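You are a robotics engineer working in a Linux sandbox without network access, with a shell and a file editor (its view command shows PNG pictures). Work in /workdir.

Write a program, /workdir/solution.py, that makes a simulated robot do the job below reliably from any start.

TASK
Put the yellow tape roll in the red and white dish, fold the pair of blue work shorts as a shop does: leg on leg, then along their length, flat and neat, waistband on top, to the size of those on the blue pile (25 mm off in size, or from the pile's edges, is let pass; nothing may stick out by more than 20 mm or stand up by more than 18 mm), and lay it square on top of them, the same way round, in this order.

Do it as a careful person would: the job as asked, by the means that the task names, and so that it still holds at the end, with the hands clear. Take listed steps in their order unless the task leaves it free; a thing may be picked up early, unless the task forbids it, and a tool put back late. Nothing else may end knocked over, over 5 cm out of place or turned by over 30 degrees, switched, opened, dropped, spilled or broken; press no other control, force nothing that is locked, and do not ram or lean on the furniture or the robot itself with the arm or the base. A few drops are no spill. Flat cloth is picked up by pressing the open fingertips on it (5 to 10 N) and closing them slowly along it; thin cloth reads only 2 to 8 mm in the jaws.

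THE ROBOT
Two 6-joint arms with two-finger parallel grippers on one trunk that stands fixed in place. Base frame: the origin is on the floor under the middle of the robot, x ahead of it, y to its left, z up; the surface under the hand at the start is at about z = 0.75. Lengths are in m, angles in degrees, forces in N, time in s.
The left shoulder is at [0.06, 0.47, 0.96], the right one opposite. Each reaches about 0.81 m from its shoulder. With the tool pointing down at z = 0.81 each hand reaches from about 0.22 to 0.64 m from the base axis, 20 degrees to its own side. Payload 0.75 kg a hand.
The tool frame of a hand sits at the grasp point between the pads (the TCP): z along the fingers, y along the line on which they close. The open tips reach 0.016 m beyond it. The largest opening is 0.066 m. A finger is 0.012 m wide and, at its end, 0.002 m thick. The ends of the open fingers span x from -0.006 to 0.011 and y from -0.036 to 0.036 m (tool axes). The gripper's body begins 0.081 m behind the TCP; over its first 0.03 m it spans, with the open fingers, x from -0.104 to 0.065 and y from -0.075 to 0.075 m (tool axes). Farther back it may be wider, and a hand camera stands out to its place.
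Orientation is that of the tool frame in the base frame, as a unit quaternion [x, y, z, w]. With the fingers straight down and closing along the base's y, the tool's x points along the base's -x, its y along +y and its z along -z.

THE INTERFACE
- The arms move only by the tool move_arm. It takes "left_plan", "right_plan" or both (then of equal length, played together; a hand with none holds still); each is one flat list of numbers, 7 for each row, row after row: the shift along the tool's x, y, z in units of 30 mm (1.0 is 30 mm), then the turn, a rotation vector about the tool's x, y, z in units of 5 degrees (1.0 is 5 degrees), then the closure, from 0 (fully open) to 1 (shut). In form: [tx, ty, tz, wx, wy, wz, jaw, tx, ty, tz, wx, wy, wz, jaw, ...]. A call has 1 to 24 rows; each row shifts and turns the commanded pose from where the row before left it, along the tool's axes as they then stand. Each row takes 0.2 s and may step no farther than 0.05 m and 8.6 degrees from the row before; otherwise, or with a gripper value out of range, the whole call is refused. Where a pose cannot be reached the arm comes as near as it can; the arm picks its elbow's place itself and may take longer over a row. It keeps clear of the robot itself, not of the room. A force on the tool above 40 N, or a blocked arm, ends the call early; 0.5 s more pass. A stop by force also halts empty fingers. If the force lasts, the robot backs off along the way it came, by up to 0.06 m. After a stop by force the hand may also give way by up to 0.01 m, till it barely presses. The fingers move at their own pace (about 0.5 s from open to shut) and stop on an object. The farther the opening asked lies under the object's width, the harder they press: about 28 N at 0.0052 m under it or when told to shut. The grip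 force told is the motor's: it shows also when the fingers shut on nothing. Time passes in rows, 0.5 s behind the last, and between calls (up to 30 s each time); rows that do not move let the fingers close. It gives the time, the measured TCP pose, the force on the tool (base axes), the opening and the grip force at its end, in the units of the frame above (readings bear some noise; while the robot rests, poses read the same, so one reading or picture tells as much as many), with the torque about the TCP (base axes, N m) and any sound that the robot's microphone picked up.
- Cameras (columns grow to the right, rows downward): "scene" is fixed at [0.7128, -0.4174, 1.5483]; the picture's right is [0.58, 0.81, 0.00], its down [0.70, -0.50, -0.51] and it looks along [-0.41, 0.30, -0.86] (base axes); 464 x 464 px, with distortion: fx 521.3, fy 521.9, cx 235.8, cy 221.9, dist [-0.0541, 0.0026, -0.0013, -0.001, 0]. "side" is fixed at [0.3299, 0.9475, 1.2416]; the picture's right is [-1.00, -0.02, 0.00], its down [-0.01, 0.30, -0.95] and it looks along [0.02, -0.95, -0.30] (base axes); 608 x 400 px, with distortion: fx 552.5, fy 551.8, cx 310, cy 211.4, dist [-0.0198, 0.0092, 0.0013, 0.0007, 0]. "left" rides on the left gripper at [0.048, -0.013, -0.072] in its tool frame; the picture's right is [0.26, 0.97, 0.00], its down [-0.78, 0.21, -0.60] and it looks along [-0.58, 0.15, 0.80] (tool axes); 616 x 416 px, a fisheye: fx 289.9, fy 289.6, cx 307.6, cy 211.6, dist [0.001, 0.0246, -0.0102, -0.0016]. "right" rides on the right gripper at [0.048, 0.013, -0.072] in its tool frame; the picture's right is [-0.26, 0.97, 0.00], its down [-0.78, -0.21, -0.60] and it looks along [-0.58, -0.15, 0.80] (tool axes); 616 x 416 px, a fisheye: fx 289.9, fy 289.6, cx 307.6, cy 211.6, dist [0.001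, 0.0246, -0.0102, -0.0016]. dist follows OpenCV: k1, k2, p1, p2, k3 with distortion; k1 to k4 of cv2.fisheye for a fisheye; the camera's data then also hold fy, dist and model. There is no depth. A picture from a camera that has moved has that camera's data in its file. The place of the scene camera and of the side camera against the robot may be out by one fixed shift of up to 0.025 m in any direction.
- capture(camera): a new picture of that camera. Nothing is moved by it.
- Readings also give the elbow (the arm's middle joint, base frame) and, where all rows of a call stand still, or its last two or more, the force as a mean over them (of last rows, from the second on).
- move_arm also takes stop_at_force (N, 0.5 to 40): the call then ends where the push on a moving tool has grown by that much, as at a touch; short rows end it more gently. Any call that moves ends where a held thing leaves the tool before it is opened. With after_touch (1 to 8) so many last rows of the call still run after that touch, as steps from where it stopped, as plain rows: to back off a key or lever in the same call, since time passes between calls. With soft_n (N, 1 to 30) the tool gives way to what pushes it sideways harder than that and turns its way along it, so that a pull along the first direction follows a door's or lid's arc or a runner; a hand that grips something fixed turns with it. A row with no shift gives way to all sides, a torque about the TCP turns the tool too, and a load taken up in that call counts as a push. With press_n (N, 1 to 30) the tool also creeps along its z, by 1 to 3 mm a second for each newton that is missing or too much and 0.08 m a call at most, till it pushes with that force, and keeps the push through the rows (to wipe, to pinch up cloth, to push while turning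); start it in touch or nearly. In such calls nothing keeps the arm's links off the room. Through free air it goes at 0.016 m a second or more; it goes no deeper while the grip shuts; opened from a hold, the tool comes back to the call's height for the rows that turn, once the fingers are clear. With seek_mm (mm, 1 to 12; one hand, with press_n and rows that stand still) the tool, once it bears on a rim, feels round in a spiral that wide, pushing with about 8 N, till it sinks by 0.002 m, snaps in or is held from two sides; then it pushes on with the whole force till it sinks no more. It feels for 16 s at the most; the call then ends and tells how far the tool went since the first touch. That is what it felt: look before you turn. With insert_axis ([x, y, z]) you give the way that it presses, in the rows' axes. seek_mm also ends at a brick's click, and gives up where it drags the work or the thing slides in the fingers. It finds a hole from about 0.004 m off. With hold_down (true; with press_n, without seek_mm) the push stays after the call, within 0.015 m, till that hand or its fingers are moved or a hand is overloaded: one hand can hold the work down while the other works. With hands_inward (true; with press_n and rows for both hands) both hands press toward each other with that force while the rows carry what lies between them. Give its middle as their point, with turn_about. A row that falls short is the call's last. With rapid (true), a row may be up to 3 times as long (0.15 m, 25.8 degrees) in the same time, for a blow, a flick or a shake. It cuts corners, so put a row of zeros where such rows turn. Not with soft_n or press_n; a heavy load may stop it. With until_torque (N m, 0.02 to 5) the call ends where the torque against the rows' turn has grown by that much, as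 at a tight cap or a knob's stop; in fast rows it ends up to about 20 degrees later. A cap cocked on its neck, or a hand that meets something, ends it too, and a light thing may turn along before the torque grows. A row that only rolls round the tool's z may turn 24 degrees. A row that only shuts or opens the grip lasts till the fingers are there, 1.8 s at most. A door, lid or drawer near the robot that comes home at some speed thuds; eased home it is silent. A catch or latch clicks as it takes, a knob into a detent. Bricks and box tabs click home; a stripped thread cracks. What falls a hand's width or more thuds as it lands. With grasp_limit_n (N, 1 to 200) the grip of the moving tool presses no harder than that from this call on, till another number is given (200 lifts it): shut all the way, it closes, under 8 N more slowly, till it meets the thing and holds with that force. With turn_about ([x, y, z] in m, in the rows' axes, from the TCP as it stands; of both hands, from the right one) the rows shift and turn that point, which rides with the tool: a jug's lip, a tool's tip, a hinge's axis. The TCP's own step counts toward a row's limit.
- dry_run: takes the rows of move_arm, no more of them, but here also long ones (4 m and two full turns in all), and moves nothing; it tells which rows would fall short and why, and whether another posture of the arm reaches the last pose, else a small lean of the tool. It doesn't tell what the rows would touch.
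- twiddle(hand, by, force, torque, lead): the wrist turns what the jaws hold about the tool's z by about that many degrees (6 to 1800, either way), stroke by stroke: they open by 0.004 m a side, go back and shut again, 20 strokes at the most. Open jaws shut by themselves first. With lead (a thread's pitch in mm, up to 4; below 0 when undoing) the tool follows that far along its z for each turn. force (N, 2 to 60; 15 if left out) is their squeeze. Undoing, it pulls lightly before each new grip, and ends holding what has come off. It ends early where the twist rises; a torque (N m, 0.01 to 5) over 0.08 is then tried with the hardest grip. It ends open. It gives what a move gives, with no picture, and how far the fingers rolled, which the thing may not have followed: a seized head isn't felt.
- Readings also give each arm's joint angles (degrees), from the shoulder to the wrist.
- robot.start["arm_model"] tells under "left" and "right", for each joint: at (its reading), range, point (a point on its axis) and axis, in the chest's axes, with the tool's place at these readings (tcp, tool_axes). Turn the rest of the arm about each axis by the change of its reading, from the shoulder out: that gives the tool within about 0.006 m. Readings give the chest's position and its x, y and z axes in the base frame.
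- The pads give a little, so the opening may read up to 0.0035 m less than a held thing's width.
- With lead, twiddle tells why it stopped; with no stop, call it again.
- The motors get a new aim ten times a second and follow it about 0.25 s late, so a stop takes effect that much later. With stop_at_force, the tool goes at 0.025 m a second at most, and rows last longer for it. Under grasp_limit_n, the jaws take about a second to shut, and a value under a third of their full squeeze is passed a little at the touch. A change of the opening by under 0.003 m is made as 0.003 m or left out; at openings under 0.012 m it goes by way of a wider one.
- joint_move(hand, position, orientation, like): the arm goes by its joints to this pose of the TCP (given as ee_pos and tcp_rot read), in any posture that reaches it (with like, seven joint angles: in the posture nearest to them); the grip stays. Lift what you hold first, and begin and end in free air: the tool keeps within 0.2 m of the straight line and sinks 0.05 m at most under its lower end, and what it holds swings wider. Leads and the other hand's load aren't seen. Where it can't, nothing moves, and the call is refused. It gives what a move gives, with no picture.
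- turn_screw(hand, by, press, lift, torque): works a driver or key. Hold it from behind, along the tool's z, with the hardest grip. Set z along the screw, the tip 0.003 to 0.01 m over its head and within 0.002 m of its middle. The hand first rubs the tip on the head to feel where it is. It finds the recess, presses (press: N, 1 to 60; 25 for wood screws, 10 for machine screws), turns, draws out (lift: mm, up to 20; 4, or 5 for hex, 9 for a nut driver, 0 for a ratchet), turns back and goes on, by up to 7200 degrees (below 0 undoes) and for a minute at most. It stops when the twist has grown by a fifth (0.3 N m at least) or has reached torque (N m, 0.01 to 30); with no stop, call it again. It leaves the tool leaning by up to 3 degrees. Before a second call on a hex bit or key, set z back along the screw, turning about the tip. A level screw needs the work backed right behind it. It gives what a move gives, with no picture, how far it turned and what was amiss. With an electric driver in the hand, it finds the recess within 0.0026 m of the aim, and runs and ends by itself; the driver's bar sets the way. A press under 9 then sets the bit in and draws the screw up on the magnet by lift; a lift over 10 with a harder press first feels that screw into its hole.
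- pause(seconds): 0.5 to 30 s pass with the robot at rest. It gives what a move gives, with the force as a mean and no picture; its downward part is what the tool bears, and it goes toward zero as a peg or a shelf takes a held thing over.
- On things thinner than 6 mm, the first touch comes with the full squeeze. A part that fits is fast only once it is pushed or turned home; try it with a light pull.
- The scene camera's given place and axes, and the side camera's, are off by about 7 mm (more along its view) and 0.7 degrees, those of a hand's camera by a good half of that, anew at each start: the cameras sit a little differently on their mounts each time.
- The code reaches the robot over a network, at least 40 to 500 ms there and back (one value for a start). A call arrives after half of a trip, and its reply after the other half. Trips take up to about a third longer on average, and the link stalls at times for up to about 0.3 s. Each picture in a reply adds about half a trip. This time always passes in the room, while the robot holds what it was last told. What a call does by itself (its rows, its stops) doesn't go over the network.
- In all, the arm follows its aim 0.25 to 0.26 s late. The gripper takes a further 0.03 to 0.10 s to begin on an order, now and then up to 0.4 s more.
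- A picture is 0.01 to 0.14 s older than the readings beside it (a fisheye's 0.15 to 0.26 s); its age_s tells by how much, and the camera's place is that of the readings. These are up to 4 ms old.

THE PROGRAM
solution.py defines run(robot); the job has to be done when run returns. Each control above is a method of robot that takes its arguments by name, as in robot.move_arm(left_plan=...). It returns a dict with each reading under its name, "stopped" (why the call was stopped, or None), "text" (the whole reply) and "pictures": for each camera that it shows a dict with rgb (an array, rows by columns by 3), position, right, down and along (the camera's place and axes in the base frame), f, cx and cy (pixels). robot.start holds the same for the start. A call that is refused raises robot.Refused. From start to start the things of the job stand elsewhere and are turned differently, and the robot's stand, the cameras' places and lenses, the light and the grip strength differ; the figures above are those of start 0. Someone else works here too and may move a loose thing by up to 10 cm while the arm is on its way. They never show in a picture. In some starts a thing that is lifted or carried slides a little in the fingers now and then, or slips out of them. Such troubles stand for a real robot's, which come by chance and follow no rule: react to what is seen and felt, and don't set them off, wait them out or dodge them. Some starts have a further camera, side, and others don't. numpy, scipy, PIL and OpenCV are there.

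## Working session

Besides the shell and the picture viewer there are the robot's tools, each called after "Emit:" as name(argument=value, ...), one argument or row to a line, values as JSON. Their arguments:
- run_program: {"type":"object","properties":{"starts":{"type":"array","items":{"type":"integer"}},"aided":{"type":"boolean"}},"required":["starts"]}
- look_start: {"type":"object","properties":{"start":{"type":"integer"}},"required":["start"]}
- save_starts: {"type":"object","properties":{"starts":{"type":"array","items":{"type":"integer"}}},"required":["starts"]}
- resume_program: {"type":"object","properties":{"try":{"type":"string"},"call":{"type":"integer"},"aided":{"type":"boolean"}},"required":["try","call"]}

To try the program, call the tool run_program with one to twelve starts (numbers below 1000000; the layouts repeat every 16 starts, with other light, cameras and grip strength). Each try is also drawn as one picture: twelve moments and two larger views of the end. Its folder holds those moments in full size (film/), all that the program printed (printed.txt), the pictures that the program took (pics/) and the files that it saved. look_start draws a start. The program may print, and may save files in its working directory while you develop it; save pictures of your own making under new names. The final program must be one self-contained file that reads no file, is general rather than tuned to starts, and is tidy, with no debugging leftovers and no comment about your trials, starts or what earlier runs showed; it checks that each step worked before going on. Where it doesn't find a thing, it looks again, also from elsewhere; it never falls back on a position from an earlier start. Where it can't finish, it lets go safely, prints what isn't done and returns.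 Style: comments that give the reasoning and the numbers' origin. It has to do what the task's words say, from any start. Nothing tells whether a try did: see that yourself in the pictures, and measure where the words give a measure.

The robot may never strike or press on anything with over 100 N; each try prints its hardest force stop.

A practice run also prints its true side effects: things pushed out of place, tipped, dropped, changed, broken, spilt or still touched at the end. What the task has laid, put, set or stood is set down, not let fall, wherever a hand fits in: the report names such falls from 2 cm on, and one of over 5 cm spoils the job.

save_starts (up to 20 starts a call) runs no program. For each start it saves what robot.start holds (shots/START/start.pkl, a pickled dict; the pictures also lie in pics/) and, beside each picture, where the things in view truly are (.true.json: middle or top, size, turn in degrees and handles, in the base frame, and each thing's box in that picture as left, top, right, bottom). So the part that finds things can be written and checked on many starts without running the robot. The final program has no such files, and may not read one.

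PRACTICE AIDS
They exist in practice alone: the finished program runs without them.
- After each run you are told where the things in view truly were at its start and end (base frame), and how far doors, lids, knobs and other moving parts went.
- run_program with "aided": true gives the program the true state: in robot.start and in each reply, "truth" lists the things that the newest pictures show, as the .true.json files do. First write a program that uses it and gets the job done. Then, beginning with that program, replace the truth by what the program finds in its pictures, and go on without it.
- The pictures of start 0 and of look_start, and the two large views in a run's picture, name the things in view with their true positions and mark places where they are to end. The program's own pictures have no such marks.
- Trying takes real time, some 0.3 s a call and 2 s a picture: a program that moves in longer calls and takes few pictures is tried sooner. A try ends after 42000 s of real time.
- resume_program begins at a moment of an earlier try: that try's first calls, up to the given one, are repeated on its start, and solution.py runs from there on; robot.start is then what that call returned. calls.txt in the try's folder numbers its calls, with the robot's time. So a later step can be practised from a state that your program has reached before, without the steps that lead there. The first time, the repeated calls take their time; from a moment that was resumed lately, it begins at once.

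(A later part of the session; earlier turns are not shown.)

```bash
cd /workdir; cat src/b_vision.py
```

```text
# ---------------------------------------------------------------- pictures

# A hull round one finger in the tool's axes, with y counted outward from its pad.
FINGER = np.array([(-0.006, 0, TIP), (0.011, 0, TIP), (-0.006, 0.003, TIP), (0.011, 0.003, TIP),
                   (0.022, 0, -0.05), (-0.028, 0, -0.055), (-0.028, 0.025, -0.05),
                   (0.022, 0.028, -0.035), (0.03, 0.032, -0.075), (-0.028, 0, -0.081)])


class View:
    """One picture. The camera truly stands turned about `pivot` and shifted from where it is told.

    `error` holds that turn (a rotation vector in the base's axes) and the shift, `doubt` the
    standard deviation of each of the six numbers.
    """

    def __init__(self, camera, picture, error, doubt, hand_pose=None, opening=OPEN):
        self.camera = camera
        self.told = np.array(picture['position'], float)
        self.axes = np.array([picture['right'], picture['down'], picture['along']], float)
        self.lens = np.array([[picture['f'], 0, picture['cx']],
                              [0, picture.get('fy', picture['f']), picture['cy']], [0, 0, 1]], float)
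        self.fisheye = picture.get('model') == 'fisheye'
        self.distortion = np.array(picture.get('dist', np.zeros(5)), float)
        self.pivot = self.told if hand_pose is None else hand_pose[0]
        self.error = np.array(error, float)
        self.doubt = np.array(doubt, float)
        self.rgb = cv2.GaussianBlur(np.asarray(picture['rgb'], np.float32), (0, 0), 0.8)
        self.clear = np.ones(self.rgb.shape[:2], np.uint8)
        if hand_pose is not None:
            self.hide_fingers(hand_pose, opening)
        red, green, blue = np.moveaxis(self.rgb, 2, 0)
        # Ratios don't change with the light: the cloth has about +0.15, the wood -0.15 to -0.35
        # and the grey robot about 0. Only the tape has far more green than its red and blue.
        self.blueness = (blue - red) / (blue + red + 12)
        self.yellowness = (2 * green - red - blue) / (red + 10)
        self.cloth = (self.blueness > 0.06) & (blue - red > 7) & (green > red) & (green < 1.05 * blue)

    def hide_fingers(self, hand_pose, opening):
        position, axes = hand_pose
        hidden = np.zeros_like(self.clear)
        share = np.linspace(0, 1, 9)[:, None, None, None]   # the fisheye bends the hull's edges
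        for side in (-1, 1):
            hull = (FINGER + [0, opening / 2, 0]) * [1, side, 1]
            points = (hull[:, None] * share + hull[None] * (1 - share)).reshape(-1, 3)
            pixels = self.pixels(position + points @ axes.T - self.told)
            cv2.fillConvexPoly(hidden, cv2.convexHull(pixels.astype(np.int32)), 1)
        rows, columns = np.indices(hidden.shape)
        in_circle = np.hypot(columns - self.lens[0, 2], rows - self.lens[1, 2]) < 1.03 * self.lens[0, 0]
        self.clear = ((cv2.dilate(hidden, np.ones((17, 17), np.uint8)) == 0) & in_circle).astype(np.uint8)

    def pixels(self, directions):
        """Where directions, in the base's axes as they are told, fall in the picture."""
        x, y, z = np.moveaxis(directions @ self.axes.T, -1, 0)
        k = self.distortion
        if self.fisheye:
            radius = np.hypot(x, y) + 1e-12
            angle = np.minimum(np.arctan2(radius, z), 1.5)
            scale = angle * np.polyval([k[3], k[2], k[1], k[0], 1], angle ** 2) / radius
            x, y = x * scale, y * scale
        else:
            x, y = x / np.maximum(z, 1e-3), y / np.maximum(z, 1e-3)
            r2 = np.minimum(x * x + y * y, 2)
            scale = np.polyval([k[4], k[1], k[0], 1], r2)
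            x, y = (x * scale + 2 * k[2] * x * y + k[3] * (r2 + 2 * x * x),
                    y * scale + k[2] * (r2 + 2 * y * y) + 2 * k[3] * x * y)
        return np.stack([x, y], -1) * np.diag(self.lens)[:2] + self.lens[:2, 2]

    def directions(self, pixels):
        undistort = cv2.fisheye.undistortPoints if self.fisheye else cv2.undistortPoints
        flat = undistort(np.asarray(pixels, float).reshape(-1, 1, 2), self.lens, self.distortion).reshape(-1, 2)
        rays = np.c_[flat, np.ones(len(flat))] @ self.axes
        return rays / np.linalg.norm(rays, axis=1)[:, None]

    def place(self, error):
        turn = rotation(error[:3])
        return self.pivot + turn @ (self.told - self.pivot) + error[3:], turn

    def on_plane(self, directions, height, error):
        centre, turn = self.place(error)
        rays = directions @ turn.T
        return centre[:2] + rays[:, :2] * ((height - centre[2]) / np.minimum(rays[:, 2], -0.05))[:, None]

    def sample(self, image, pixels):
        """Values of an image at pixels (any shape of at least two axes); 0 outside the picture."""
        pixels = np.asarray(pixels, np.float32)
        grid = pixels if pixels.ndim == 3 else pixels[:, None]
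        values = cv2.remap(image.astype(np.float32), grid[..., 0], grid[..., 1], cv2.INTER_LINEAR)
        return values if pixels.ndim == 3 else values[:, 0]

    def plane_pixels(self, xs, ys, height):
        """Where a grid on a level plane (rows along x, columns along y) falls in the picture."""
        centre, turn = self.place(self.error)
        x, y = np.meshgrid(xs, ys, indexing='ij')
        return self.pixels((np.stack([x, y, np.full_like(x, height)], -1) - centre) @ turn)

    def edges(self):
        """Directions to where cloth borders on wood, and to points just inside those."""
        mask = cv2.morphologyEx(self.cloth.astype(np.uint8), cv2.MORPH_OPEN, np.ones((3, 3), np.uint8))
        contours, _ = cv2.findContours(mask, cv2.RETR_LIST, cv2.CHAIN_APPROX_NONE)
        border = [contour[::3, 0] for contour in contours if len(contour) > 60]
        if not border:
            return np.zeros((0, 3)), np.zeros((0, 3))
        border = np.concatenate(border).astype(np.float32)
        soft = cv2.GaussianBlur(mask.astype(np.float32), (0, 0), 2.5)
        out = -np.c_[self.sample(cv2.Sobel(soft, -1, 1, 0), border), self.sample(cv2.Sobel(soft, -1, 0, 1), border)]
        out /= np.linalg.norm(out, axis=1)[:, None] + 1e-6
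        # Wood is warmer and brighter in red than the cloth, even in its shadow; the arms are darker.
        red_out, red_in = (self.sample(self.rgb[..., 0], border + step * out) for step in (6, -3))
        wood = (self.sample(self.blueness, border + 6 * out) < -0.07) & (red_out > np.maximum(60, 1.05 * red_in))
        seen = np.minimum(self.sample(self.clear, border), self.sample(self.clear, border + 7 * out)) > 0.99
        edge = self.directions(border + 0.5 * out)
        # Rays flatter than 20 degrees are too coarse, and they reach the room beyond the table.
        keep = wood & seen & (edge[:, 2] < -0.34)
        return edge[keep], self.directions(border - 2 * out)[keep]


def mount_error(view, hand_pose, opening):
    """How far a hand's camera sits from its told place, in the tool's axes; None if that isn't clear.

    It is up to 8 mm off, and the two fingertips are marks at known places that show it.
    """
    position, axes = hand_pose
    rows, columns = np.indices(view.clear.shape)
    pixels, light = np.stack([columns, rows], -1), view.rgb.max(2)
    corners, found = [], []
    for side in (-1, 1):
        # The fingertip's corner on the camera's side, and a point farther up the finger.
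        corners.append(position + axes @ [0.008, side * (opening / 2 + 0.001), TIP] - view.told)
        tip, shank = view.pixels(corners[-1] + np.array([(0, 0, 0), (-0.005, side * 0.0125, -0.03)]) @ axes.T)
        near = np.linalg.norm(pixels - tip, axis=2) < 32
        finger = np.percentile(light[np.linalg.norm(pixels - shank, axis=2) < 20], 70)
        dark = near & (light < finger + 0.35 * (np.percentile(light[near], 75) - finger))
        count, labels, sizes, _ = cv2.connectedComponentsWithStats(dark.astype(np.uint8))
        if count < 2:
            return None
        points = pixels[labels == 1 + sizes[1:, cv2.CC_STAT_AREA].argmax()]
        ahead = points @ (tip - shank) / np.linalg.norm(tip - shank)
        found.append(points[ahead > ahead.max() - 1.5].mean(0))
    fit = least_squares(lambda shift: np.ravel(view.pixels(corners - axes @ shift) - found), np.zeros(3), x_scale=0.001)
    return fit.x if np.abs(fit.fun).max() < 2.5 and np.abs(fit.x).max() < 0.012 else None


class Border:
    """The cloth's edge points of one view, for fitting a shape to them."""

    def __init__(self, view, shape):
        self.view = view
        self.rays, inside = view.edges()
        bottom, top = shape.heights
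        points = view.on_plane(self.rays, bottom, view.error)
        # A step in the picture is drawn out along the line of sight; undoing that gives the normal.
        sight = points - view.place(view.error)[0][:2]
        distance = np.linalg.norm(sight, axis=1)[:, None] + 1e-9
        step = points - view.on_plane(inside, bottom, view.error)
        step -= sight / distance * ((step * sight / distance).sum(1) * (1 - self.rays[:, 2] ** 2))[:, None]
        self.normals = step / (np.linalg.norm(step, axis=1)[:, None] + 1e-9)
        # Against the table a near side shows its foot and a far side its top.
        self.heights = np.where((self.normals * sight).sum(1) < 0, bottom, top)
        # Cloth lies within some 2 mm of its outline, and a pixel covers more from far and flat.
        self.noise = 0.002 + 0.003 * (view.told[2] - TABLE) / self.rays[:, 2] ** 2

    def points(self, error=None):
        return self.view.on_plane(self.rays, self.heights, self.view.error if error is None else error)


def search_shape(views, shape, guess, reach, swing):
    """The frame within `reach` and `swing` of the guess at which most edge points lie on the shape."""
    borders = [Border(view, shape) for view in views]
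    points = np.concatenate([border.points() for border in borders])
    normals = np.concatenate([border.normals for border in borders])
    middle = shape.corners.mean(0)
    size = np.linalg.norm(shape.corners - middle, axis=1).max()
    centre = guess.to_base(middle)
    near = np.flatnonzero(np.linalg.norm(points - centre, axis=1) < size + 1.5 * reach)
    near = near[::max(1, len(near) // 120)]
    step = reach / 5
    best_score, best = 0.0, guess
    if not len(near):
        return best
    shifts = step * np.stack(np.meshgrid(range(-5, 6), range(-5, 6)), -1).reshape(-1, 2)
    for angle in guess.angle + np.linspace(-swing, swing, 9):
        own = turned(points[near] - centre - shifts[:, None], -angle) + middle
        _, distance = shape.nearest(own.reshape(-1, 2), np.tile(turned(normals[near], -angle), (len(shifts), 1)))
        scores = np.maximum(0, 1 - distance.reshape(len(shifts), -1) / (1.5 * step)).sum(1)
        if scores.max() > best_score:
            best_score = scores.max()
            best = Frame(centre + shifts[scores.argmax()] - turned(middle, angle), angle)
    return best


def fit_shape(views, shape, guess, slack=(0.05, 20.0), first=0.03):
    """Fit the shape's frame and each view's error to the edge points; give the frame and the length seen.

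    A known flat shape fixes a camera's tilt and its place against the shape, and two cameras a
    known way apart fix the heading too. `slack` is how far the frame may be from the guess, and
    `first` how far off the outline a point may be and still count at the beginning.
    """
    borders = [Border(view, shape) for view in views]
    prior = np.concatenate([guess.origin, [guess.angle]] + [view.error for view in views])
    doubt = np.concatenate([[slack[0], slack[0], slack[1]]] + [view.doubt for view in views])
    x = prior.copy()

    def own_points(x, i):
        return Frame(x, x[2]).to_own(borders[i].points(x[3 + 6 * i:9 + 6 * i]))

    for scale in np.geomspace(first, 0.004, 16):
        matrix, vector = np.eye(len(x)), (prior - x) / doubt
        for i, border in enumerate(borders):
            points = own_points(x, i)
            side, distance = shape.nearest(points, turned(border.normals, -x[2]))
            normals = shape.normals[side]
            miss = ((points - shape.corners[side]) * normals).sum(1)
            # Neighbouring points err together, so four of them count as one.
            weight = 0.25 / border.noise ** 2 / (1 + (distance / np.maximum(scale, border.noise)) ** 2) ** 3
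            slopes = np.zeros((len(points), len(x)))
            for j in [0, 1, 2, *range(3 + 6 * i, 9 + 6 * i)]:
                nudged = x.copy()
                nudged[j] += 1e-3 * doubt[j]
                slopes[:, j] = ((own_points(nudged, i) - points) * normals).sum(1) / 1e-3
            matrix += slopes.T @ (slopes * weight[:, None])
            vector -= slopes.T @ (weight * miss)
        x += np.linalg.solve(matrix, vector) * doubt
    left_in_doubt = np.sqrt(np.diag(np.linalg.inv(matrix))) * doubt
    matched = []
    for i, (view, border) in enumerate(zip(views, borders)):
        view.error, view.doubt = x[3 + 6 * i:9 + 6 * i], left_in_doubt[3 + 6 * i:9 + 6 * i]
        points = own_points(x, i)
        matched.append(points[shape.nearest(points, turned(border.normals, -x[2]))[1] < 0.012])
    return Frame(x, x[2]), shape.coverage(np.concatenate(matched))


def find_circle(view, height, steps, near, reach, hidden=False):
    """The middle of a round thing within `reach` of `near`, or None.

    Each step is an image, two radii and the least by which the image is higher at the first radius
    than at the second. All have to hold on most of the 24 spokes that are in sight.
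    """
    cell, margin = 0.002, 40
    span = np.arange(-int(reach / cell) - margin, int(reach / cell) + margin + 1) * cell
    pixels = view.plane_pixels(near[0] + span, near[1] + span, height)
    seen = view.sample(np.where(hidden, 0, view.clear), pixels) > 0.99

    def on_spokes(array, radius):
        starts = [np.round(radius * unit(angle) / cell).astype(int) + margin for angle in range(0, 360, 15)]
        size = len(span) - 2 * margin
        return np.array([array[row:row + size, column:column + size] for row, column in starts])

    valid, agreeing, score = True, True, 0
    for image, high, low, least in steps:
        flat = cv2.GaussianBlur(view.sample(image, pixels), (0, 0), 0.8)
        contrast = (on_spokes(flat, high) - on_spokes(flat, low)) / least
        valid = valid & on_spokes(seen, high) & on_spokes(seen, low)
        agreeing = agreeing & (contrast > 1)
        score = score + np.clip(contrast, -1, 8)
    count, agreeing = valid.sum(0), (agreeing & valid).sum(0)
    score = (score * valid).sum(0) / np.sqrt(np.maximum(count, 1)) * (agreeing >= np.maximum(7, 0.6 * count))
    if score.max() <= 0:
        return None
    row, column = np.unravel_index(score.argmax(), score.shape)
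    return np.array([near[0] + span[row + margin], near[1] + span[column + margin]])


def find_tape(view, near, reach):
    """A yellow ring, less yellow both inside and outside."""
    inner, outer = TAPE_RADII
    steps = [(view.yellowness, inner + 0.004, inner - 0.004, 0.04), (view.yellowness, outer - 0.004, outer + 0.005, 0.04)]
    return find_circle(view, TABLE + TAPE_HEIGHT + 0.003, steps, near, reach)


def find_dish(view, near, reach):
    """A disc that is whiter than the wood round it, inside a thin red rim. The roll may hide part of it."""
    red, green, _ = np.moveaxis(view.rgb, 2, 0)
    redness = (red - green) / (red + green + 12)
    white = np.where(view.cloth | (view.rgb.sum(2) < 200), -0.3, view.blueness)
    steps = [(white, DISH_RADIUS - 0.011, DISH_RADIUS + 0.005, 0.03), (redness, DISH_RADIUS, DISH_RADIUS - 0.008, 0.012)]
    roll = cv2.dilate((view.yellowness > 0.15).astype(np.uint8), np.ones((7, 7), np.uint8)) > 0
    return find_circle(view, DISH_RIM, steps, near, reach, roll)
```

```bash
cd /workdir; cat src/d_tape.py dev/g2.py dev/hook.py dev/build.sh dev/mock.py dev/off.py
```

```text
# ---------------------------------------------------------------- looking round

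PILE_VIEW = (np.array([0.38, 0.56, 1.13]), tool(-90))


def survey(arms, left, right):
    """Find the spread shorts from both sides, and by them each camera's error."""
    guess = Frame((0.26, 0), 0)   # anywhere in front of the robot, the hem nearer than the waistband
    for closer in (1.0, 0.7, 0.5):
        arms.move({'left': [(left * [1, closer, 1], tool(-90))], 'right': [(right * [1, closer, 1], tool(90))]},
                  openings=dict.fromkeys(HANDS, OPEN))
        views = [arms.look(hand) for hand in HANDS]
        shorts, seen = fit_shape(views, SHORTS, search_shape(views, SHORTS, guess, 0.15, 24), first=0.05)
        if seen > 1.1:   # half of the outline
            break
    else:
        raise Failed('the shorts are not to be seen lying spread out')
    scene = arms.look('scene')
    if fit_shape([scene], SHORTS, shorts, slack=(0.001, 0.1))[1] > 0.6:
        views.append(scene)
    for view in views:
        arms.learn(view)
    return shorts


def find_pile(arms):
    """The pile stands beside the shorts, where only the left hand gets."""
    for aside in ((0, 0, 0), (0.08, 0, 0), (0, -0.12, 0)):
        arms.move({'left': [(PILE_VIEW[0] + aside, PILE_VIEW[1])]}, openings={'left': OPEN})
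        views = [arms.look('left')]
        pile, seen = fit_shape(views, PILE, search_shape(views, PILE, Frame((0.28, 0.66), 0), 0.15, 24))
        if seen > 0.45:
            return pile
    raise Failed('the pile is not to be seen')


# ---------------------------------------------------------------- the tape roll

TAPE_GRIP = TABLE + 0.006
TAPE_OPENING = 0.042   # puts one finger in the middle of the hole


def over(place, height):
    """The right hand's pose with its fingertips at that height, astride the far wall of a roll there.

    The roll is only 4 mm narrower than the open jaws, so it is taken by its wall. The jaws close
    along x, which keeps them off the shorts beside it.
    """
    point = xyz(np.add(place, (np.mean(TAPE_RADII), 0)), height)
    return tips_at(point, reaching('right', point + TIP * UP, tool(90))[1])


def locate(arms, finder, name, near, reach):
    """Look for a thing from here, then with the fixed camera, then from higher up and from aside."""
    place = finder(arms.look('right'), near, reach)
    if place is None:
        place = finder(arms.look('scene'), near, reach)
    for aside in ((0, -0.04), (-0.06, -0.1), (0.08, 0.04)):
        if place is None:
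            spot = np.maximum(np.add(near, aside), (0.27, -0.52))
            arms.move({'right': [raised(arms.pose('right'), 0.02), over(spot, 0.97)]})
            place = finder(arms.look('right'), near, max(reach, 0.25))
    if place is None:
        raise Failed(f'the {name} is not to be seen')
    return place


def holds_tape(arms):
    return 0.008 < arms.width('right') < 0.02   # the wall is 14 mm thick


def pick_tape(arms, tape):
    """Come down on the roll, looking again each time, since it may be moved meanwhile."""
    hover = TABLE + 0.05
    for height in (hover + 0.05, hover, hover, hover, hover):
        arms.move({'right': [over(tape, height)]}, openings={'right': TAPE_OPENING})
        tape = locate(arms, find_tape, 'tape roll', tape, 0.13)
        if np.linalg.norm(over(tape, hover)[0] - arms.place('right')) < 0.016:
            break
    arms.move({'right': [over(tape, TABLE + 0.032)]})
    arms.settle({'right': over(tape, TABLE + 0.032)}, 0.003)
    grasp = over(tape, TAPE_GRIP)
    arms.move({'right': [grasp]}, touching=True, stop_at_force=15)
    if arms.place('right')[2] > grasp[0][2] + 0.009:   # a finger has come down on the roll
        return False
    arms.shut(['right'])
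    return holds_tape(arms)


def set_tape_down(arms, dish):
    """Carry the roll just over the dish's rim and set it on the dish's floor."""
    under_tips = arms.place('right')[2] - TIP - TABLE
    height = DISH_RIM + 0.013 + under_tips
    arms.move({'right': [raised(arms.pose('right'), DISH_RIM + 0.013 - TABLE)]}, speed=0.12)
    for _ in range(4):
        if not holds_tape(arms):
            return
        arms.move({'right': [over(dish, height)]}, speed=0.15)
        dish = locate(arms, find_dish, 'dish', dish, 0.13)
        if np.linalg.norm(over(dish, height)[0] - arms.place('right')) < 0.025:
            break
    floor = DISH_FLOOR + under_tips
    arms.move({'right': [over(dish, height), over(dish, floor + 0.013)]}, speed=0.12)
    arms.move({'right': [over(dish, floor - 0.002)]}, touching=True, stop_at_force=10)
    arms.grip({'right': 0.026})   # any wider, and the outer finger would push the dish


def put_tape_in_dish(arms):
    middle = np.array([0.42, -0.38])   # of the free part of the table to the right of the shorts
    arms.move({'right': [over(middle - (0.02, 0.04), 1.0)]})
    tape = locate(arms, find_tape, 'tape roll', middle, 0.3)
    dish = locate(arms, find_dish, 'dish', middle, 0.3)
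    for _ in range(5):
        if pick_tape(arms, tape):
            set_tape_down(arms, dish)
        arms.move({'right': [raised(arms.pose('right'), 0.06), over(dish + (0.04, -0.03), 0.96)]},
                  openings={'right': max(arms.opening['right'], 0.026)})
        dish = locate(arms, find_dish, 'dish', dish, 0.15)
        tape = locate(arms, find_tape, 'tape roll', dish, 0.35)
        if np.linalg.norm(tape - dish) < DISH_RADIUS - TAPE_RADII[1]:
            return
    raise Failed('the tape roll did not get into the dish')

def _after(name, tag, *cams):
    fn = globals()[name]
    def wrapped(arms, *a, **k):
        r = fn(arms, *a, **k); dbg('==', name, *([r] if isinstance(r, np.ndarray) else [])); snap(arms, tag, *cams); return r
    globals()[name] = wrapped
_after('take_hem', 'gripped', 'left', 'right')
_after('lay_flap', 'released', 'scene')
_after('fold_along_length', 'fold2', 'scene', 'side')
_after('draw_onto_pile', 'placed', 'right')
def _body(robot):
    global LAID, TOW_HEIGHT
    arms = Arms(robot); k = _layout()
    LAID = (Frame((0.49, 0.30), -58), Frame((0.42, 0.27), -40), Frame((0.33, 0.30), -18))[k % 3]
    TOW_HEIGHT = (0.825, 0.855)[k // 3 % 2]
    dbg('variant', LAID.origin, LAID.angle, TOW_HEIGHT)
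    survey(arms, PILE_VIEW[0], np.array([0.38, -0.36, 1.1]))
    find_pile(arms)
    put_tape_in_dish(arms)
    shorts = survey(arms, np.array([0.40, 0.22, 1.1]), np.array([0.40, -0.22, 1.1]))
    dbg('mounts', {h: np.round(np.array(m) * 1000, 1).tolist() for h, m in arms.mounts.items()})
    strip, pile = fold_leg_on_leg(arms, shorts)
    fold_along_length(arms, strip)
    draw_onto_pile(arms, pile)
    arms.move({'left': [(pile.at(0.14, -0.08, 1.05), tool(-90))]}, openings={'left': OPEN}); snap(arms, 'above', 'left')
    for v in (-0.06, -0.225):
        pat(arms, pile, 0.016, v, 8)
        snap(arms, 'pat', 'right')
    arms.move({'left': [(pile.at(0.16, -0.15, 1.08), tool(0))]}); snap(arms, 'end', 'left', 'right')
run = _wrap_run(_body)

# ================================================================ practice only
import pickle as _pickle, inspect as _inspect, time as _time, traceback as _tb
np.set_printoptions(precision=3, suppress=True, linewidth=200)
_LOG = []; _T = {}; _T0 = _time.time(); _ARMS = []
def dbg(*a):
    with open('dbg.txt', 'a') as f: print(*a, file=f)
_LOW = ('send', 'move', 'settle', 'grip', 'shut', 'press', 'look', 'move_arm', 'capture', 'pause', '_where', 'wrapped', '<listcomp>', '<dictcomp>', '<genexpr>', 'snap')
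def _where():
    f = _inspect.currentframe(); names = []
    while f is not None and f.f_code.co_name in _LOW: names.append(f.f_code.co_name); f = f.f_back
    return '%s:%d' % (f.f_code.co_name, f.f_lineno), names[-1]
class _Proxy:
    def __init__(s, robot): s.r = robot; s.start = robot.start; s.Refused = robot.Refused; s.last = robot.start; s.n = 0; s.tag = None; s.note(robot.start)
    def note(s, r):
        for o in r.get('truth', []):
            if o['name'].startswith('folded') and o['centre'][2] < 0.766: continue
            _T[o['name']] = o
    def move_arm(s, **kw):
        r = s.last = s.r.move_arm(**kw); s.n += 1; w, how = _where()
        opts = {k: v for k, v in kw.items() if not k.endswith('_plan')}
        _LOG.append(('move ' + w, {k: v for k, v in r.items() if k != 'text'}, opts))
        for h in HANDS:
            if h + '_plan' in kw:
                p = np.array(r[h + '_ee_pos']); d = np.round((p - _ARMS[-1].aim[h][0]) * 1000).astype(int) if _ARMS else ''
                dbg('%3d t=%.1f(%d) %s %s %s n=%d p=%s d=%s F=%s w=%.4f g=%.0f %s %s' % (s.n, r['t'], _time.time() - _T0, w, how, h[0].upper(), len(kw[h + '_plan']) // 7, p, d, np.round(r[h + '_contact_force']).astype(int), r[h + '_gripper_width'], r[h + '_grip_force'], ' '.join('%s=%s' % (k, np.round(v, 2)) for k, v in opts.items()), ('STOP ' + str(r['stopped'])) if r['stopped'] else ''))
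        return r
    def pause(s, **kw): s.n += 1; s.last = s.r.pause(**kw); return s.last
    def capture(s, camera):
        r = s.r.capture(camera=camera); s.n += 1; s.note(r); tag = s.tag or _where()[0]
        r = dict(r, state={k: v for k, v in s.last.items() if k not in ('pictures', 'text')})
        if _ARMS: r['twist'] = _ARMS[-1].twist(camera, _ARMS[-1].place(camera)) if camera in HANDS else _ARMS[-1].scene_error
        _LOG.append(('cap %s %s' % (camera, tag), r))
        o = [o for o in r.get('truth', []) if o['name'] == 'pair of blue work shorts']
        dbg('%3d cap %s %s' % (s.n, camera, tag), *(('corners', o[0]['own_corners'], 'top', o[0]['top_z'], 'neck', o[0].get('neck')) if o else ()))
        return r
def snap(arms, tag, *cams):
    arms.robot.tag = tag
    for c in cams:
        try: arms.robot.capture(camera=c)
        except arms.robot.Refused: pass
    arms.robot.tag = None
_init = Arms.__init__
def _new_init(self, robot): _init(self, robot); _ARMS.append(self)
Arms.__init__ = _new_init
_fit = fit_shape
def fit_shape(views, shape, guess, *a, **k):
    f, seen = _fit(views, shape, guess, *a, **k)
    name = ([n for n, v in globals().items() if v is shape] + ['?'])[0]
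    dbg('    fit', name, 'guess', guess.origin, '%.1f' % guess.angle, '->', f.origin, '%.1f' % f.angle, 'seen %.2f' % seen, *['%s w=%s dp=%s' % (v.camera, np.round(np.degrees(v.error[:3]), 1), np.round(v.error[3:] * 1000)) for v in views])
    return f, seen
def _finder(fn, name):
    def wrapped(view, *a, **k):
        p = fn(view, *a, **k); t = _T.get(name)
        dbg('    find', name, view.camera, p, '' if p is None or t is None else 'err %s' % np.round((p - t['centre'][:2]) * 1000))
        return p
    return wrapped
find_tape = _finder(find_tape, 'yellow tape roll'); find_dish = _finder(find_dish, 'red and white dish')
_TAPES = [(0.468,-0.373),(0.492,-0.317),(0.426,-0.334),(0.533,-0.314),(0.529,-0.353),(0.545,-0.309),(0.515,-0.305),(0.46,-0.39),(0.447,-0.381),(0.459,-0.309),(0.472,-0.365),(0.499,-0.321),(0.495,-0.333),(0.482,-0.406),(0.553,-0.302),(0.499,-0.348)]
def _layout():
    o = _T.get('yellow tape roll')
    return 0 if o is None else int(np.argmin([np.hypot(o['centre'][0] - x, o['centre'][1] - y) for x, y in _TAPES]))
def _wrap_run(body):
    def run(robot):
        p = _Proxy(robot)
        try: body(p)
        except Exception: dbg(_tb.format_exc()); print(_tb.format_exc()[-300:])
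        finally: _pickle.dump(_LOG, open('log.pkl', 'wb'))
    return run
#!/bin/bash
# build.sh [variant file]: final program, or practice build with the hook and a variant
cd /workdir
for f in src/*.py; do cat $f; echo; done | cat -s > /tmp/_s.py
python - <<P
import re
s=''.join(open(f).read().rstrip('\n')+'\n\n\n' for f in sorted(__import__('glob').glob('src/*.py'))).rstrip('\n')+'\n'
if '$1': s+=open('dev/hook.py').read()+open('$1').read()
open('solution.py','w').write(s)
P
"""kinematic stand-in: catches exceptions, refused rows, unreachable poses and body clashes before a slow try"""
import sys, pickle, json, os, importlib.util, numpy as np
from scipy.spatial.transform import Rotation as Rot
SH = {'left': np.array([0.06, 0.47, 0.96]), 'right': np.array([0.06, -0.47, 0.96])}
def joints(h, p, R):
    w = p - 0.2 * R[:, 2] - SH[h]; d = np.linalg.norm(w); az = np.arctan2(w[1], w[0]); r = np.hypot(w[0], w[1])
    if d > 0.605: return d, None
    a = np.arccos(np.clip((0.306**2 + d * d - 0.09) / (2 * 0.306 * d), -1, 1)); el = np.arctan2(w[2], r) + a
    e = 0.306 * np.array([np.cos(el) * np.cos(az), np.cos(el) * np.sin(az), np.sin(el)])
    f = (w - e) / 0.3; side = np.array([-np.sin(az), np.cos(az), 0]); z = R[:, 2]
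    pitch = np.degrees(np.arccos(np.clip(f @ z, -1, 1))); ax = np.cross(f, z); ax /= np.linalg.norm(ax) + 1e-9
    r4 = np.degrees(np.arctan2(np.cross(side, ax) @ f, side @ ax)); r6 = np.degrees(np.arctan2(np.cross(ax, R[:, 1]) @ z, ax @ R[:, 1]))
    return d, (np.degrees(az), 90 - np.degrees(el), r4, pitch, r6)
BODY = np.array([[x, y, z] for x, ys, z in ((-0.104, 0.02, -0.081), (-0.02, 0.075, -0.081), (0.03, 0.075, -0.081), (0.065, 0.04, -0.081), (0.065, 0.04, -0.11), (0.03, 0.075, -0.11), (-0.03, 0.075, -0.11), (0.03, 0.04, -0.2), (-0.03, 0.04, -0.2)) for y in (-ys, ys)])
PILES = [(0.358,0.531,-88),(0.389,0.516,-90),(0.372,0.513,-86),(0.395,0.512,-87),(0.386,0.521,-89),(0.364,0.53,-84),(0.373,0.54,-89),(0.353,0.547,-89),(0.421,0.521,-91),(0.49,0.539,-89),(0.463,0.52,-90),(0.454,0.536,-94)]
W = {}; SKIP = ('send', 'path', 'go', 'go2', 'fix', 'still', 'press', 'pinch', 'move', 'settle', 'grip', 'shut', 'move_arm')
class Refused(Exception): pass
class Mock:
    Refused = Refused
    def __init__(s, k):
        s.start = pickle.load(open(f'/workdir/shots/{k}/start.pkl', 'rb')); s.r = {a: b for a, b in s.start.items() if a not in ('pictures', 'arm_model')}
        T = {}
        for f in sorted(os.listdir(f'/workdir/shots/{k}/pics')):
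            if f.endswith('true.json'):
                for o in json.load(open(f'/workdir/shots/{k}/pics/' + f))['things']: T[o['name']] = o
        s.T = list(T.values()); s.start['truth'] = s.T; s.n = 0; s.k = k; s.tape = np.array(T['yellow tape roll']['centre'][:2]); s.dish = np.array(T['red and white dish']['centre'][:2])
        s.P = {h: (np.array(s.r[h + '_ee_pos']), Rot.from_quat(s.r[h + '_tcp_rot']).as_matrix()) for h in SH}
    def move_arm(s, left_plan=None, right_plan=None, **kw):
        s.n += 1; plans = {h: np.array(p).reshape(-1, 7) for h, p in (('left', left_plan), ('right', right_plan)) if p is not None}
        ns = {len(p) for p in plans.values()}; assert len(ns) == 1 and 1 <= max(ns) <= 24, ns
        warn = {}
        for i in range(max(ns)):
            for h, rows in plans.items():
                row = rows[i]; p, R = s.P[h]; k = 3 if kw.get('rapid') else 1
                assert np.linalg.norm(row[:3]) * 0.03 <= 0.05 * k and 0 <= row[6] <= 1, row
                assert np.linalg.norm(row[3:6]) * 5 <= (24 if np.abs(row[:5]).max() < 1e-9 else 8.6 * k), row
                p = p + R @ row[:3] * 0.03; R = R @ Rot.from_rotvec(np.radians(row[3:6] * 5)).as_matrix(); s.P[h] = (p, R)
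                d, q = joints(h, p, R)
                if d > 0.597: warn[h + ' reach'] = max(warn.get(h + ' reach', 0), round(d, 3))
                if q and q[3] > 124: warn[h + ' pitch'] = round(q[3])
                if q and q[3] < 8: warn[h + ' singular'] = round(q[3])
                if q and abs(q[4]) > 168: warn[h + ' roll'] = round(q[4])
                B = p + BODY @ R.T
                if ((B[:, 0] < 0.185) & (B[:, 2] < 0.838)).any() or (p[0] < 0.19 and p[2] < 0.85): warn[h + ' platform'] = np.round(p, 3)
                if (B[:, 2] < 0.765).any(): warn[h + ' table'] = np.round(p, 3)
                st_ = [f.name for f in __import__('traceback').extract_stack()]
                s.r[h + '_gripper_width'] = max(0.066 * (1 - row[6]), 0.013 if 'put_tape_in_dish' in st_ else 0.006); s.r[h + '_grip_force'] = 28 if row[6] > 0.95 else 0
                if 'set_tape_down' in st_ and row[6] < 0.9: s.tape = s.dish
            Bs = [s.P[h][0] + BODY @ s.P[h][1].T for h in SH]
            dd = np.linalg.norm(Bs[0][:, None] - Bs[1][None], axis=2).min()
            if dd < 0.05: warn['hands'] = round(dd, 3)
            s.r['t'] += 0.2
        s.r['t'] += 0.7
        st = [f for f in __import__('traceback').extract_stack() if 'solution' in f.filename and f.name not in SKIP]
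        for k, v in warn.items(): W.setdefault(('%s:%d' % (st[-1].name, st[-1].lineno), k), {})[s.k] = v
        for h in SH: s.r[h + '_ee_pos'] = np.round(s.P[h][0], 4).tolist(); s.r[h + '_tcp_rot'] = Rot.from_matrix(s.P[h][1]).as_quat().tolist()
        return dict(s.r, pictures={})
    def pause(s, seconds): s.r['t'] += seconds; return dict(s.r)
    def capture(s, camera):
        s.n += 1
        if camera not in s.start['pictures']: raise Refused()
        if os.environ.get('HOOK'): exec(open(os.environ['HOOK']).read(), {'s': s, 'np': np})
        return dict(truth=s.T, pictures={camera: s.start['pictures'][camera]}, stopped=None)
if __name__ == '__main__':
    os.makedirs('/tmp/mock', exist_ok=True); os.chdir('/tmp/mock')
    sp = importlib.util.spec_from_file_location('solution', '/workdir/solution.py'); m = importlib.util.module_from_spec(sp); sp.loader.exec_module(m)
    for k in sys.argv[1:]:
        r = Mock(int(k))
        m.mount_error = lambda *a: None; m.find_tape = lambda *a, **k: r.tape; m.find_dish = lambda *a, **k: r.dish
        def search(views, shape, guess, *a):
            if shape is m.SHORTS: return m.Frame((0.223, 0.02), 0)
            if shape is m.PILE:
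                cx, cy, yaw = PILES[int(k) % 12]; return m.Frame(np.array([cx, cy]) + m.turned([-0.139, 0.1585], yaw + 90), yaw + 90)
            return guess
        m.search_shape = search; m.fit_shape = lambda views, shape, guess, *a, **k: (guess, 2.0)
        if os.environ.get('PATCH'): exec(open(os.environ['PATCH']).read())
        m.run(r); print(k, round(r.r['t']), end='s; ')
    print()
    for k, v in W.items(): print(*k, 'starts', list(v), 'e.g.', str(list(v.values())[0]))
"""offline helpers: load the program's vision on logged pictures"""
import sys,pickle,glob,json,numpy as np,cv2,time
exec(open('/workdir/src/a_base.py').read()+open('/workdir/src/b_vision.py').read())
np.set_printoptions(precision=1,suppress=True,linewidth=200)
def log(run,s): return pickle.load(open(f'/workdir/runs/{int(run):03d}_start{s}/log.pkl','rb'))
def starts(run): return sorted(int(d.split('start')[1]) for d in glob.glob(f'/workdir/runs/{int(run):03d}_start*'))
def entry(L,cam,tag): return [e for e in L if e[0]==f'cap {cam} {tag}'][-1]
def view(L,cam,tag,error=np.zeros(6),sd=4.0):
    r=entry(L,cam,tag)[1]; st=r['state']
    if cam in HANDS: return View(cam,r['pictures'][cam],error,[np.radians(sd)]*3+[0.004]*3,(np.array(st[cam+'_ee_pos']),Rotation.from_quat(st[cam+'_tcp_rot']).as_matrix()),st[cam+'_gripper_width'])
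    return View(cam,r['pictures'][cam],error,[np.radians(0.8)]*3+[0.015]*3)
def truths(L,name): return [o for e in L for o in e[1].get('truth',[]) if o['name']==name]
def pile_truth(L):
    o=max(truths(L,'folded pair of blue work shorts'),key=lambda o:o['centre'][2]); a=o['yaw_deg' if 'yaw_deg' in o else [k for k in o if 'turn' in k or 'yaw' in k][0]]+90
    return Frame(np.array(o['centre'][:2])+turned([-0.139,0.1585],a),a)
```

```bash
cd /workdir; cat tmp/lg.sh; echo ----; cat tmp/rect.py; echo ----; cat tmp/tow.py; echo ----; cat tmp/tow2.py; echo ---; cat tmp/tg.py; echo ---; cat tmp/seq.py; ls runs | tail -30; ls runs/016_start4
```

```text
#!/bin/bash
# usage: lg.sh run start from_pattern [to_pattern] : compact log
f=runs/$(printf %03d $1)_start$2/dbg.txt
awk -v a="$3" -v b="${4:-ZZZZ}" '$0~a{p=1} p{print} p&&$0~b{exit}' $f | sed -E 's/\([0-9]+\)//; s/\[ +/[/g; s/ +\]/]/g; s/ +/ /g; s/insert_axis=\[[^]]*\]//; s/, /,/g; s/0\.([0-9])/.\1/g' | cut -c1-${W:-190}
----
# usage: rect.py out cols run starts regex z cx cy half [last]  top views with truth marks
import sys,re; sys.path.insert(0,'dev'); sys.path.insert(0,'tmp')
from off import *
from mont import mont
out,cols,run,ss,rx,z,cx,cy,half=sys.argv[1:10]; z,cx,cy,half=map(float,(z,cx,cy,half))
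N=int(__import__('os').environ.get('N',600)); ims=[]
for s in (starts(run) if ss=='all' else ss.split(',')):
    L=log(run,s); es=[e for e in L if e[0].startswith('cap') and re.search(rx,e[0])]
    if len(sys.argv)>10: es=[es[i] for i in map(int,sys.argv[10].split(',')) if es]
    for e in es:
        r=e[1]; cam=e[0].split()[1]; st=r['state']
        if cam in HANDS:
            pose=(np.array(st[cam+'_ee_pos']),Rotation.from_quat(st[cam+'_tcp_rot']).as_matrix())
            v=View(cam,r['pictures'][cam],np.r_[r['twist'][0],0,0,0],np.ones(6),pose,st[cam+'_gripper_width'])
            m=re.search(r"mounts (.*)",open(f'runs/{int(run):03d}_start{s}/dbg.txt').read())
            if m and eval(m.group(1))[cam]: v.told+=pose[1]@np.median(eval(m.group(1))[cam],0)/1000
        else: v=View(cam,r['pictures'][cam],r['twist'][0] if cam=='scene' else np.zeros(6),np.ones(6))
        xs=np.linspace(cx+half,cx-half,N); ys=np.linspace(cy+half,cy-half,N)
        px=v.plane_pixels(xs,ys,z).astype(np.float32)
        im=cv2.remap(cv2.cvtColor(np.asarray(r['pictures'][cam]['rgb']),cv2.COLOR_RGB2BGR),px[...,0],px[...,1],cv2.INTER_CUBIC)
        P=lambda p:(int((cy+half-p[1])/(2*half)*N),int((cx+half-p[0])/(2*half)*N))
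        def mark(p,c):
            ce=v.place(v.error)[0]; q=ce+(np.array(p)-ce)*(z-ce[2])/(p[2]-ce[2]); cv2.circle(im,P(q),3,c,-1)
        o=[o for o in r.get('truth',[]) if o['name'].startswith('pair')]
        if o:
            for p,c in zip(o[0]['own_corners']+[o[0]['neck']],((0,0,255),(0,255,0),(0,255,0),(0,0,255),(255,255,255))): mark(p,c)
        try:
            pl=pile_truth(L); cv2.polylines(im,[np.array([P(p) for p in pl.to_base([(0,0),(0,-0.317),(0.278,-0.317),(0.278,0)])])],True,(0,255,255),1)
        except Exception: pass
        for g in np.arange(0,1,0.05):
            for h in np.arange(-0.6,0.9,0.05): cv2.circle(im,P((g,h)),1,(0,0,0),-1)
        cv2.putText(im,f'{s} {e[0][4:]}',(5,20),0,0.6,(0,255,255),2); ims.append(im)
mont(ims,int(cols),out,1.0)
----
import pickle,sys,numpy as np
np.set_printoptions(precision=3,suppress=True,linewidth=200)
run=int(sys.argv[1])
def rot(p,a):
    c,s=np.cos(np.radians(a)),np.sin(np.radians(a)); return np.asarray(p)@np.array([[c,s],[-s,c]])
OWN=np.array([(0.202,-0.317),(0.202,-0.317),(0.278,-0.194),(0.278,-0.194),(0.278,0)])
def frame(o):
    P=np.array(o['own_corners']+[o['neck']])[:,:2]
    A=OWN-OWN.mean(0);B=P-P.mean(0)
    a=np.degrees(np.arctan2((A[:,0]*B[:,1]-A[:,1]*B[:,0]).sum(),(A*B).sum()))
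    org=P.mean(0)-rot(OWN.mean(0),a)
    return org,a,rot(P-org,-a)-OWN
for k in sys.argv[2].split(','):
    L=pickle.load(open(f'runs/{run:03d}_start{k}/log.pkl','rb'))
    pile=None
    for e in L:
        for o in e[1].get('truth',[]):
            if o['name'].startswith('folded') and o['centre'][2]>0.77: pile=o
    pa=pile['yaw']+90; po=np.array(pile['centre'][:2])+rot([-0.139,0.1585],pa)
    print('== start',k,'pile',po,pa)
    for e in L:
        if e[0].startswith('cap') and any(t in e[0] for t in ('scene fold2','watch_tow','placed','left end')):
            o=[o for o in e[1]['truth'] if o['name'].startswith('pair')]
            if not o: continue
            org,a,res=frame(o[0]); tcp=np.array(e[1]['state']['left_ee_pos'])
            print(e[0][4:22].ljust(18),'org',org,'a %.1f'%a,'tcp',tcp,'own',rot(tcp[:2]-org,-a),'res',np.round(res*1000).astype(int).tolist(),'top',o[0]['top_z'])
            if 'end' in e[0]:
                P=np.array(o[0]['own_corners']+[o[0]['neck']])[:,:2]
                print('   in pile frame minus ideal',np.round((rot(P-po,-pa)-OWN)*1000).astype(int).tolist())
----
import sys,re; sys.path.insert(0,'dev')
from off import *
exec(open('src/c_arms.py').read()+open('src/d_tape.py').read()+open('src/e_fold.py').read()+open('src/f_pile.py').read())
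np.set_printoptions(precision=3)
run=16; D={}
for s in (4,9,11,6,8,0):
    L=log(run,s); txt=open(f'runs/016_start{s}/dbg.txt').read()
    m=re.findall(r"fit PILE guess .*? -> \[ *([\d.]+) +([\d.]+) *\] (-?[\d.]+) seen [\d.]+ left",txt)[-1]; pile=Frame(list(map(float,m[:2])),float(m[2]))
    fits=re.findall(r"fit TRAILING_SIDES guess \[.*?\] (-?[\d.]+) -> \[.*?\] (-?[\d.]+) seen ([\d.]+)",txt)
    es=[e for e in L if e[0].startswith('cap right watch_tow')]+[e for e in L if e[0]=='cap right placed']
    down=[e for e in L if e[0].startswith('move draw_onto_pile:1062')][0][1]['left_ee_pos']
    print('== start',s,'pile',pile.origin,pile.angle, 'truth',pile_truth(L).origin,pile_truth(L).angle); D[s]=[]
    for i,e in enumerate(es):
        o=[o for o in e[1]['truth'] if o['name'].startswith('pair')][0]; C=np.array(o['own_corners'])[:,:2]; n=np.array(o['neck'][:2])
        t=np.array((e[1]['state']['left_ee_pos'] if i<len(fits) else down)[:2])
        path=None; est=None
        if i<len(fits):
            g,f,seen=map(float,fits[i]); est=f if seen>0.2 else g
            places,angles=tow_plan(t,est,pile); r=np.r_[0,np.cumsum(np.linalg.norm(np.diff(places,axis=0),axis=1))]
            st=r[-1] if r[-1]<0.2 else min(0.16,r[-1]-0.12); mk=np.linspace(0,st,30); path=np.array([np.interp(mk,r,v) for v in places.T]).T
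        a=[heading_of(n-t)-9, heading_of(C[2]-t)+31.6, heading_of(C[1]-t)+57.9, heading_of(C[2]-n)+90, heading_of(C[2]-C[1])-58.3]
        print(i,t,'fit',fits[i] if i<len(fits) else '','| neck,waist,hem,band,notch',np.round(a,1),'dist',np.round([np.linalg.norm(p-t) for p in (n,C[2],C[1])],3),'z',o['own_corners'][1][2],o['own_corners'][2][2],o['neck'][2])
        D[s].append((t,np.mean(a[:3]),path))
pickle.dump(D,open('tmp/towdata.pkl','wb'))
def sim(s,axis,length):
    out=[]
    for (t,a,path),(t2,a2,_) in zip(D[s],D[s][1:]):
        p=path+np.linspace(0,1,len(path))[:,None]*(t2-path[-1]); h=a+axis
        for d in np.diff(p,axis=0): h=trailing(h,d,length)
        out.append(wrap(h-axis-a2))
    return out
for S in ((4,9,11),(4,),(9,),(11,),(6,)):
    f=least_squares(lambda x:np.concatenate([sim(s,*x) for s in S]),[134,0.2],x_scale=[1,0.01]); print(S,f.x,np.round(f.fun,1))
---
# usage: tg.py out cols scale run starts cam tag [tag..]   montage of captures by tag from log.pkl
import sys,glob,cv2,pickle,numpy as np
sys.path.insert(0,'tmp')
from mont import mont
out,cols,scale,run,starts,cams=sys.argv[1:7]; tags=sys.argv[7:]
ims=[]
for s in (range(16) if starts=='all' else starts.split(',')):
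    g=sorted(glob.glob(f'runs/{int(run):03d}_start{s}'))
    if not g: continue
    try: L=pickle.load(open(g[0]+'/log.pkl','rb'))
    except Exception as e: print(s,e); continue
    for tag in tags:
      for cam in cams.split(','):
        hit=[e for e in L if e[0]==f'cap {cam} {tag}']
        if not hit: continue
        im=cv2.cvtColor(np.asarray(hit[-1][1]['pictures'][cam]['rgb']),cv2.COLOR_RGB2BGR).copy()
        cv2.putText(im,f'{s} {tag}',(5,25),0,0.8,(0,255,255),2); ims.append(im)
mont(ims,int(cols),out,float(scale))
---
# usage: seq.py out cols scale run start regex   all captures whose name matches
import sys,re,cv2,pickle,numpy as np
sys.path.insert(0,'tmp')
from mont import mont
out,cols,scale,run,starts,rx=sys.argv[1:7]
ims=[]
for s in starts.split(','):
  L=pickle.load(open(f'runs/{int(run):03d}_start{s}/log.pkl','rb'))
  for e in L:
    if e[0].startswith('cap') and re.search(rx,e[0]):
        cam=e[0].split()[1]
        im=cv2.cvtColor(np.asarray(e[1]['pictures'][cam]['rgb']),cv2.COLOR_RGB2BGR).copy()
        if cam in ('left','right') and len(sys.argv)>7: im=cv2.rotate(im,cv2.ROTATE_180)
        cv2.putText(im,f'{s} {e[0][4:]}',(5,25),0,0.7,(0,255,255),2); ims.append(im)
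mont(ims,int(cols),out,float(scale))
014_start0
014_start1
014_start13
014_start14
014_start2
014_start3
014_start4
014_start5
014_start6
014_start7
014_start8
014_start9
015_start0
015_start10
015_start13
015_start14
015_start15
015_start5
016_start0
016_start1
016_start10
016_start11
016_start2
016_start3
016_start4
016_start5
016_start6
016_start7
016_start8
016_start9
calls.txt
dbg.txt
film
film.png
log.pkl
pics
printed.txt
solution.py
```

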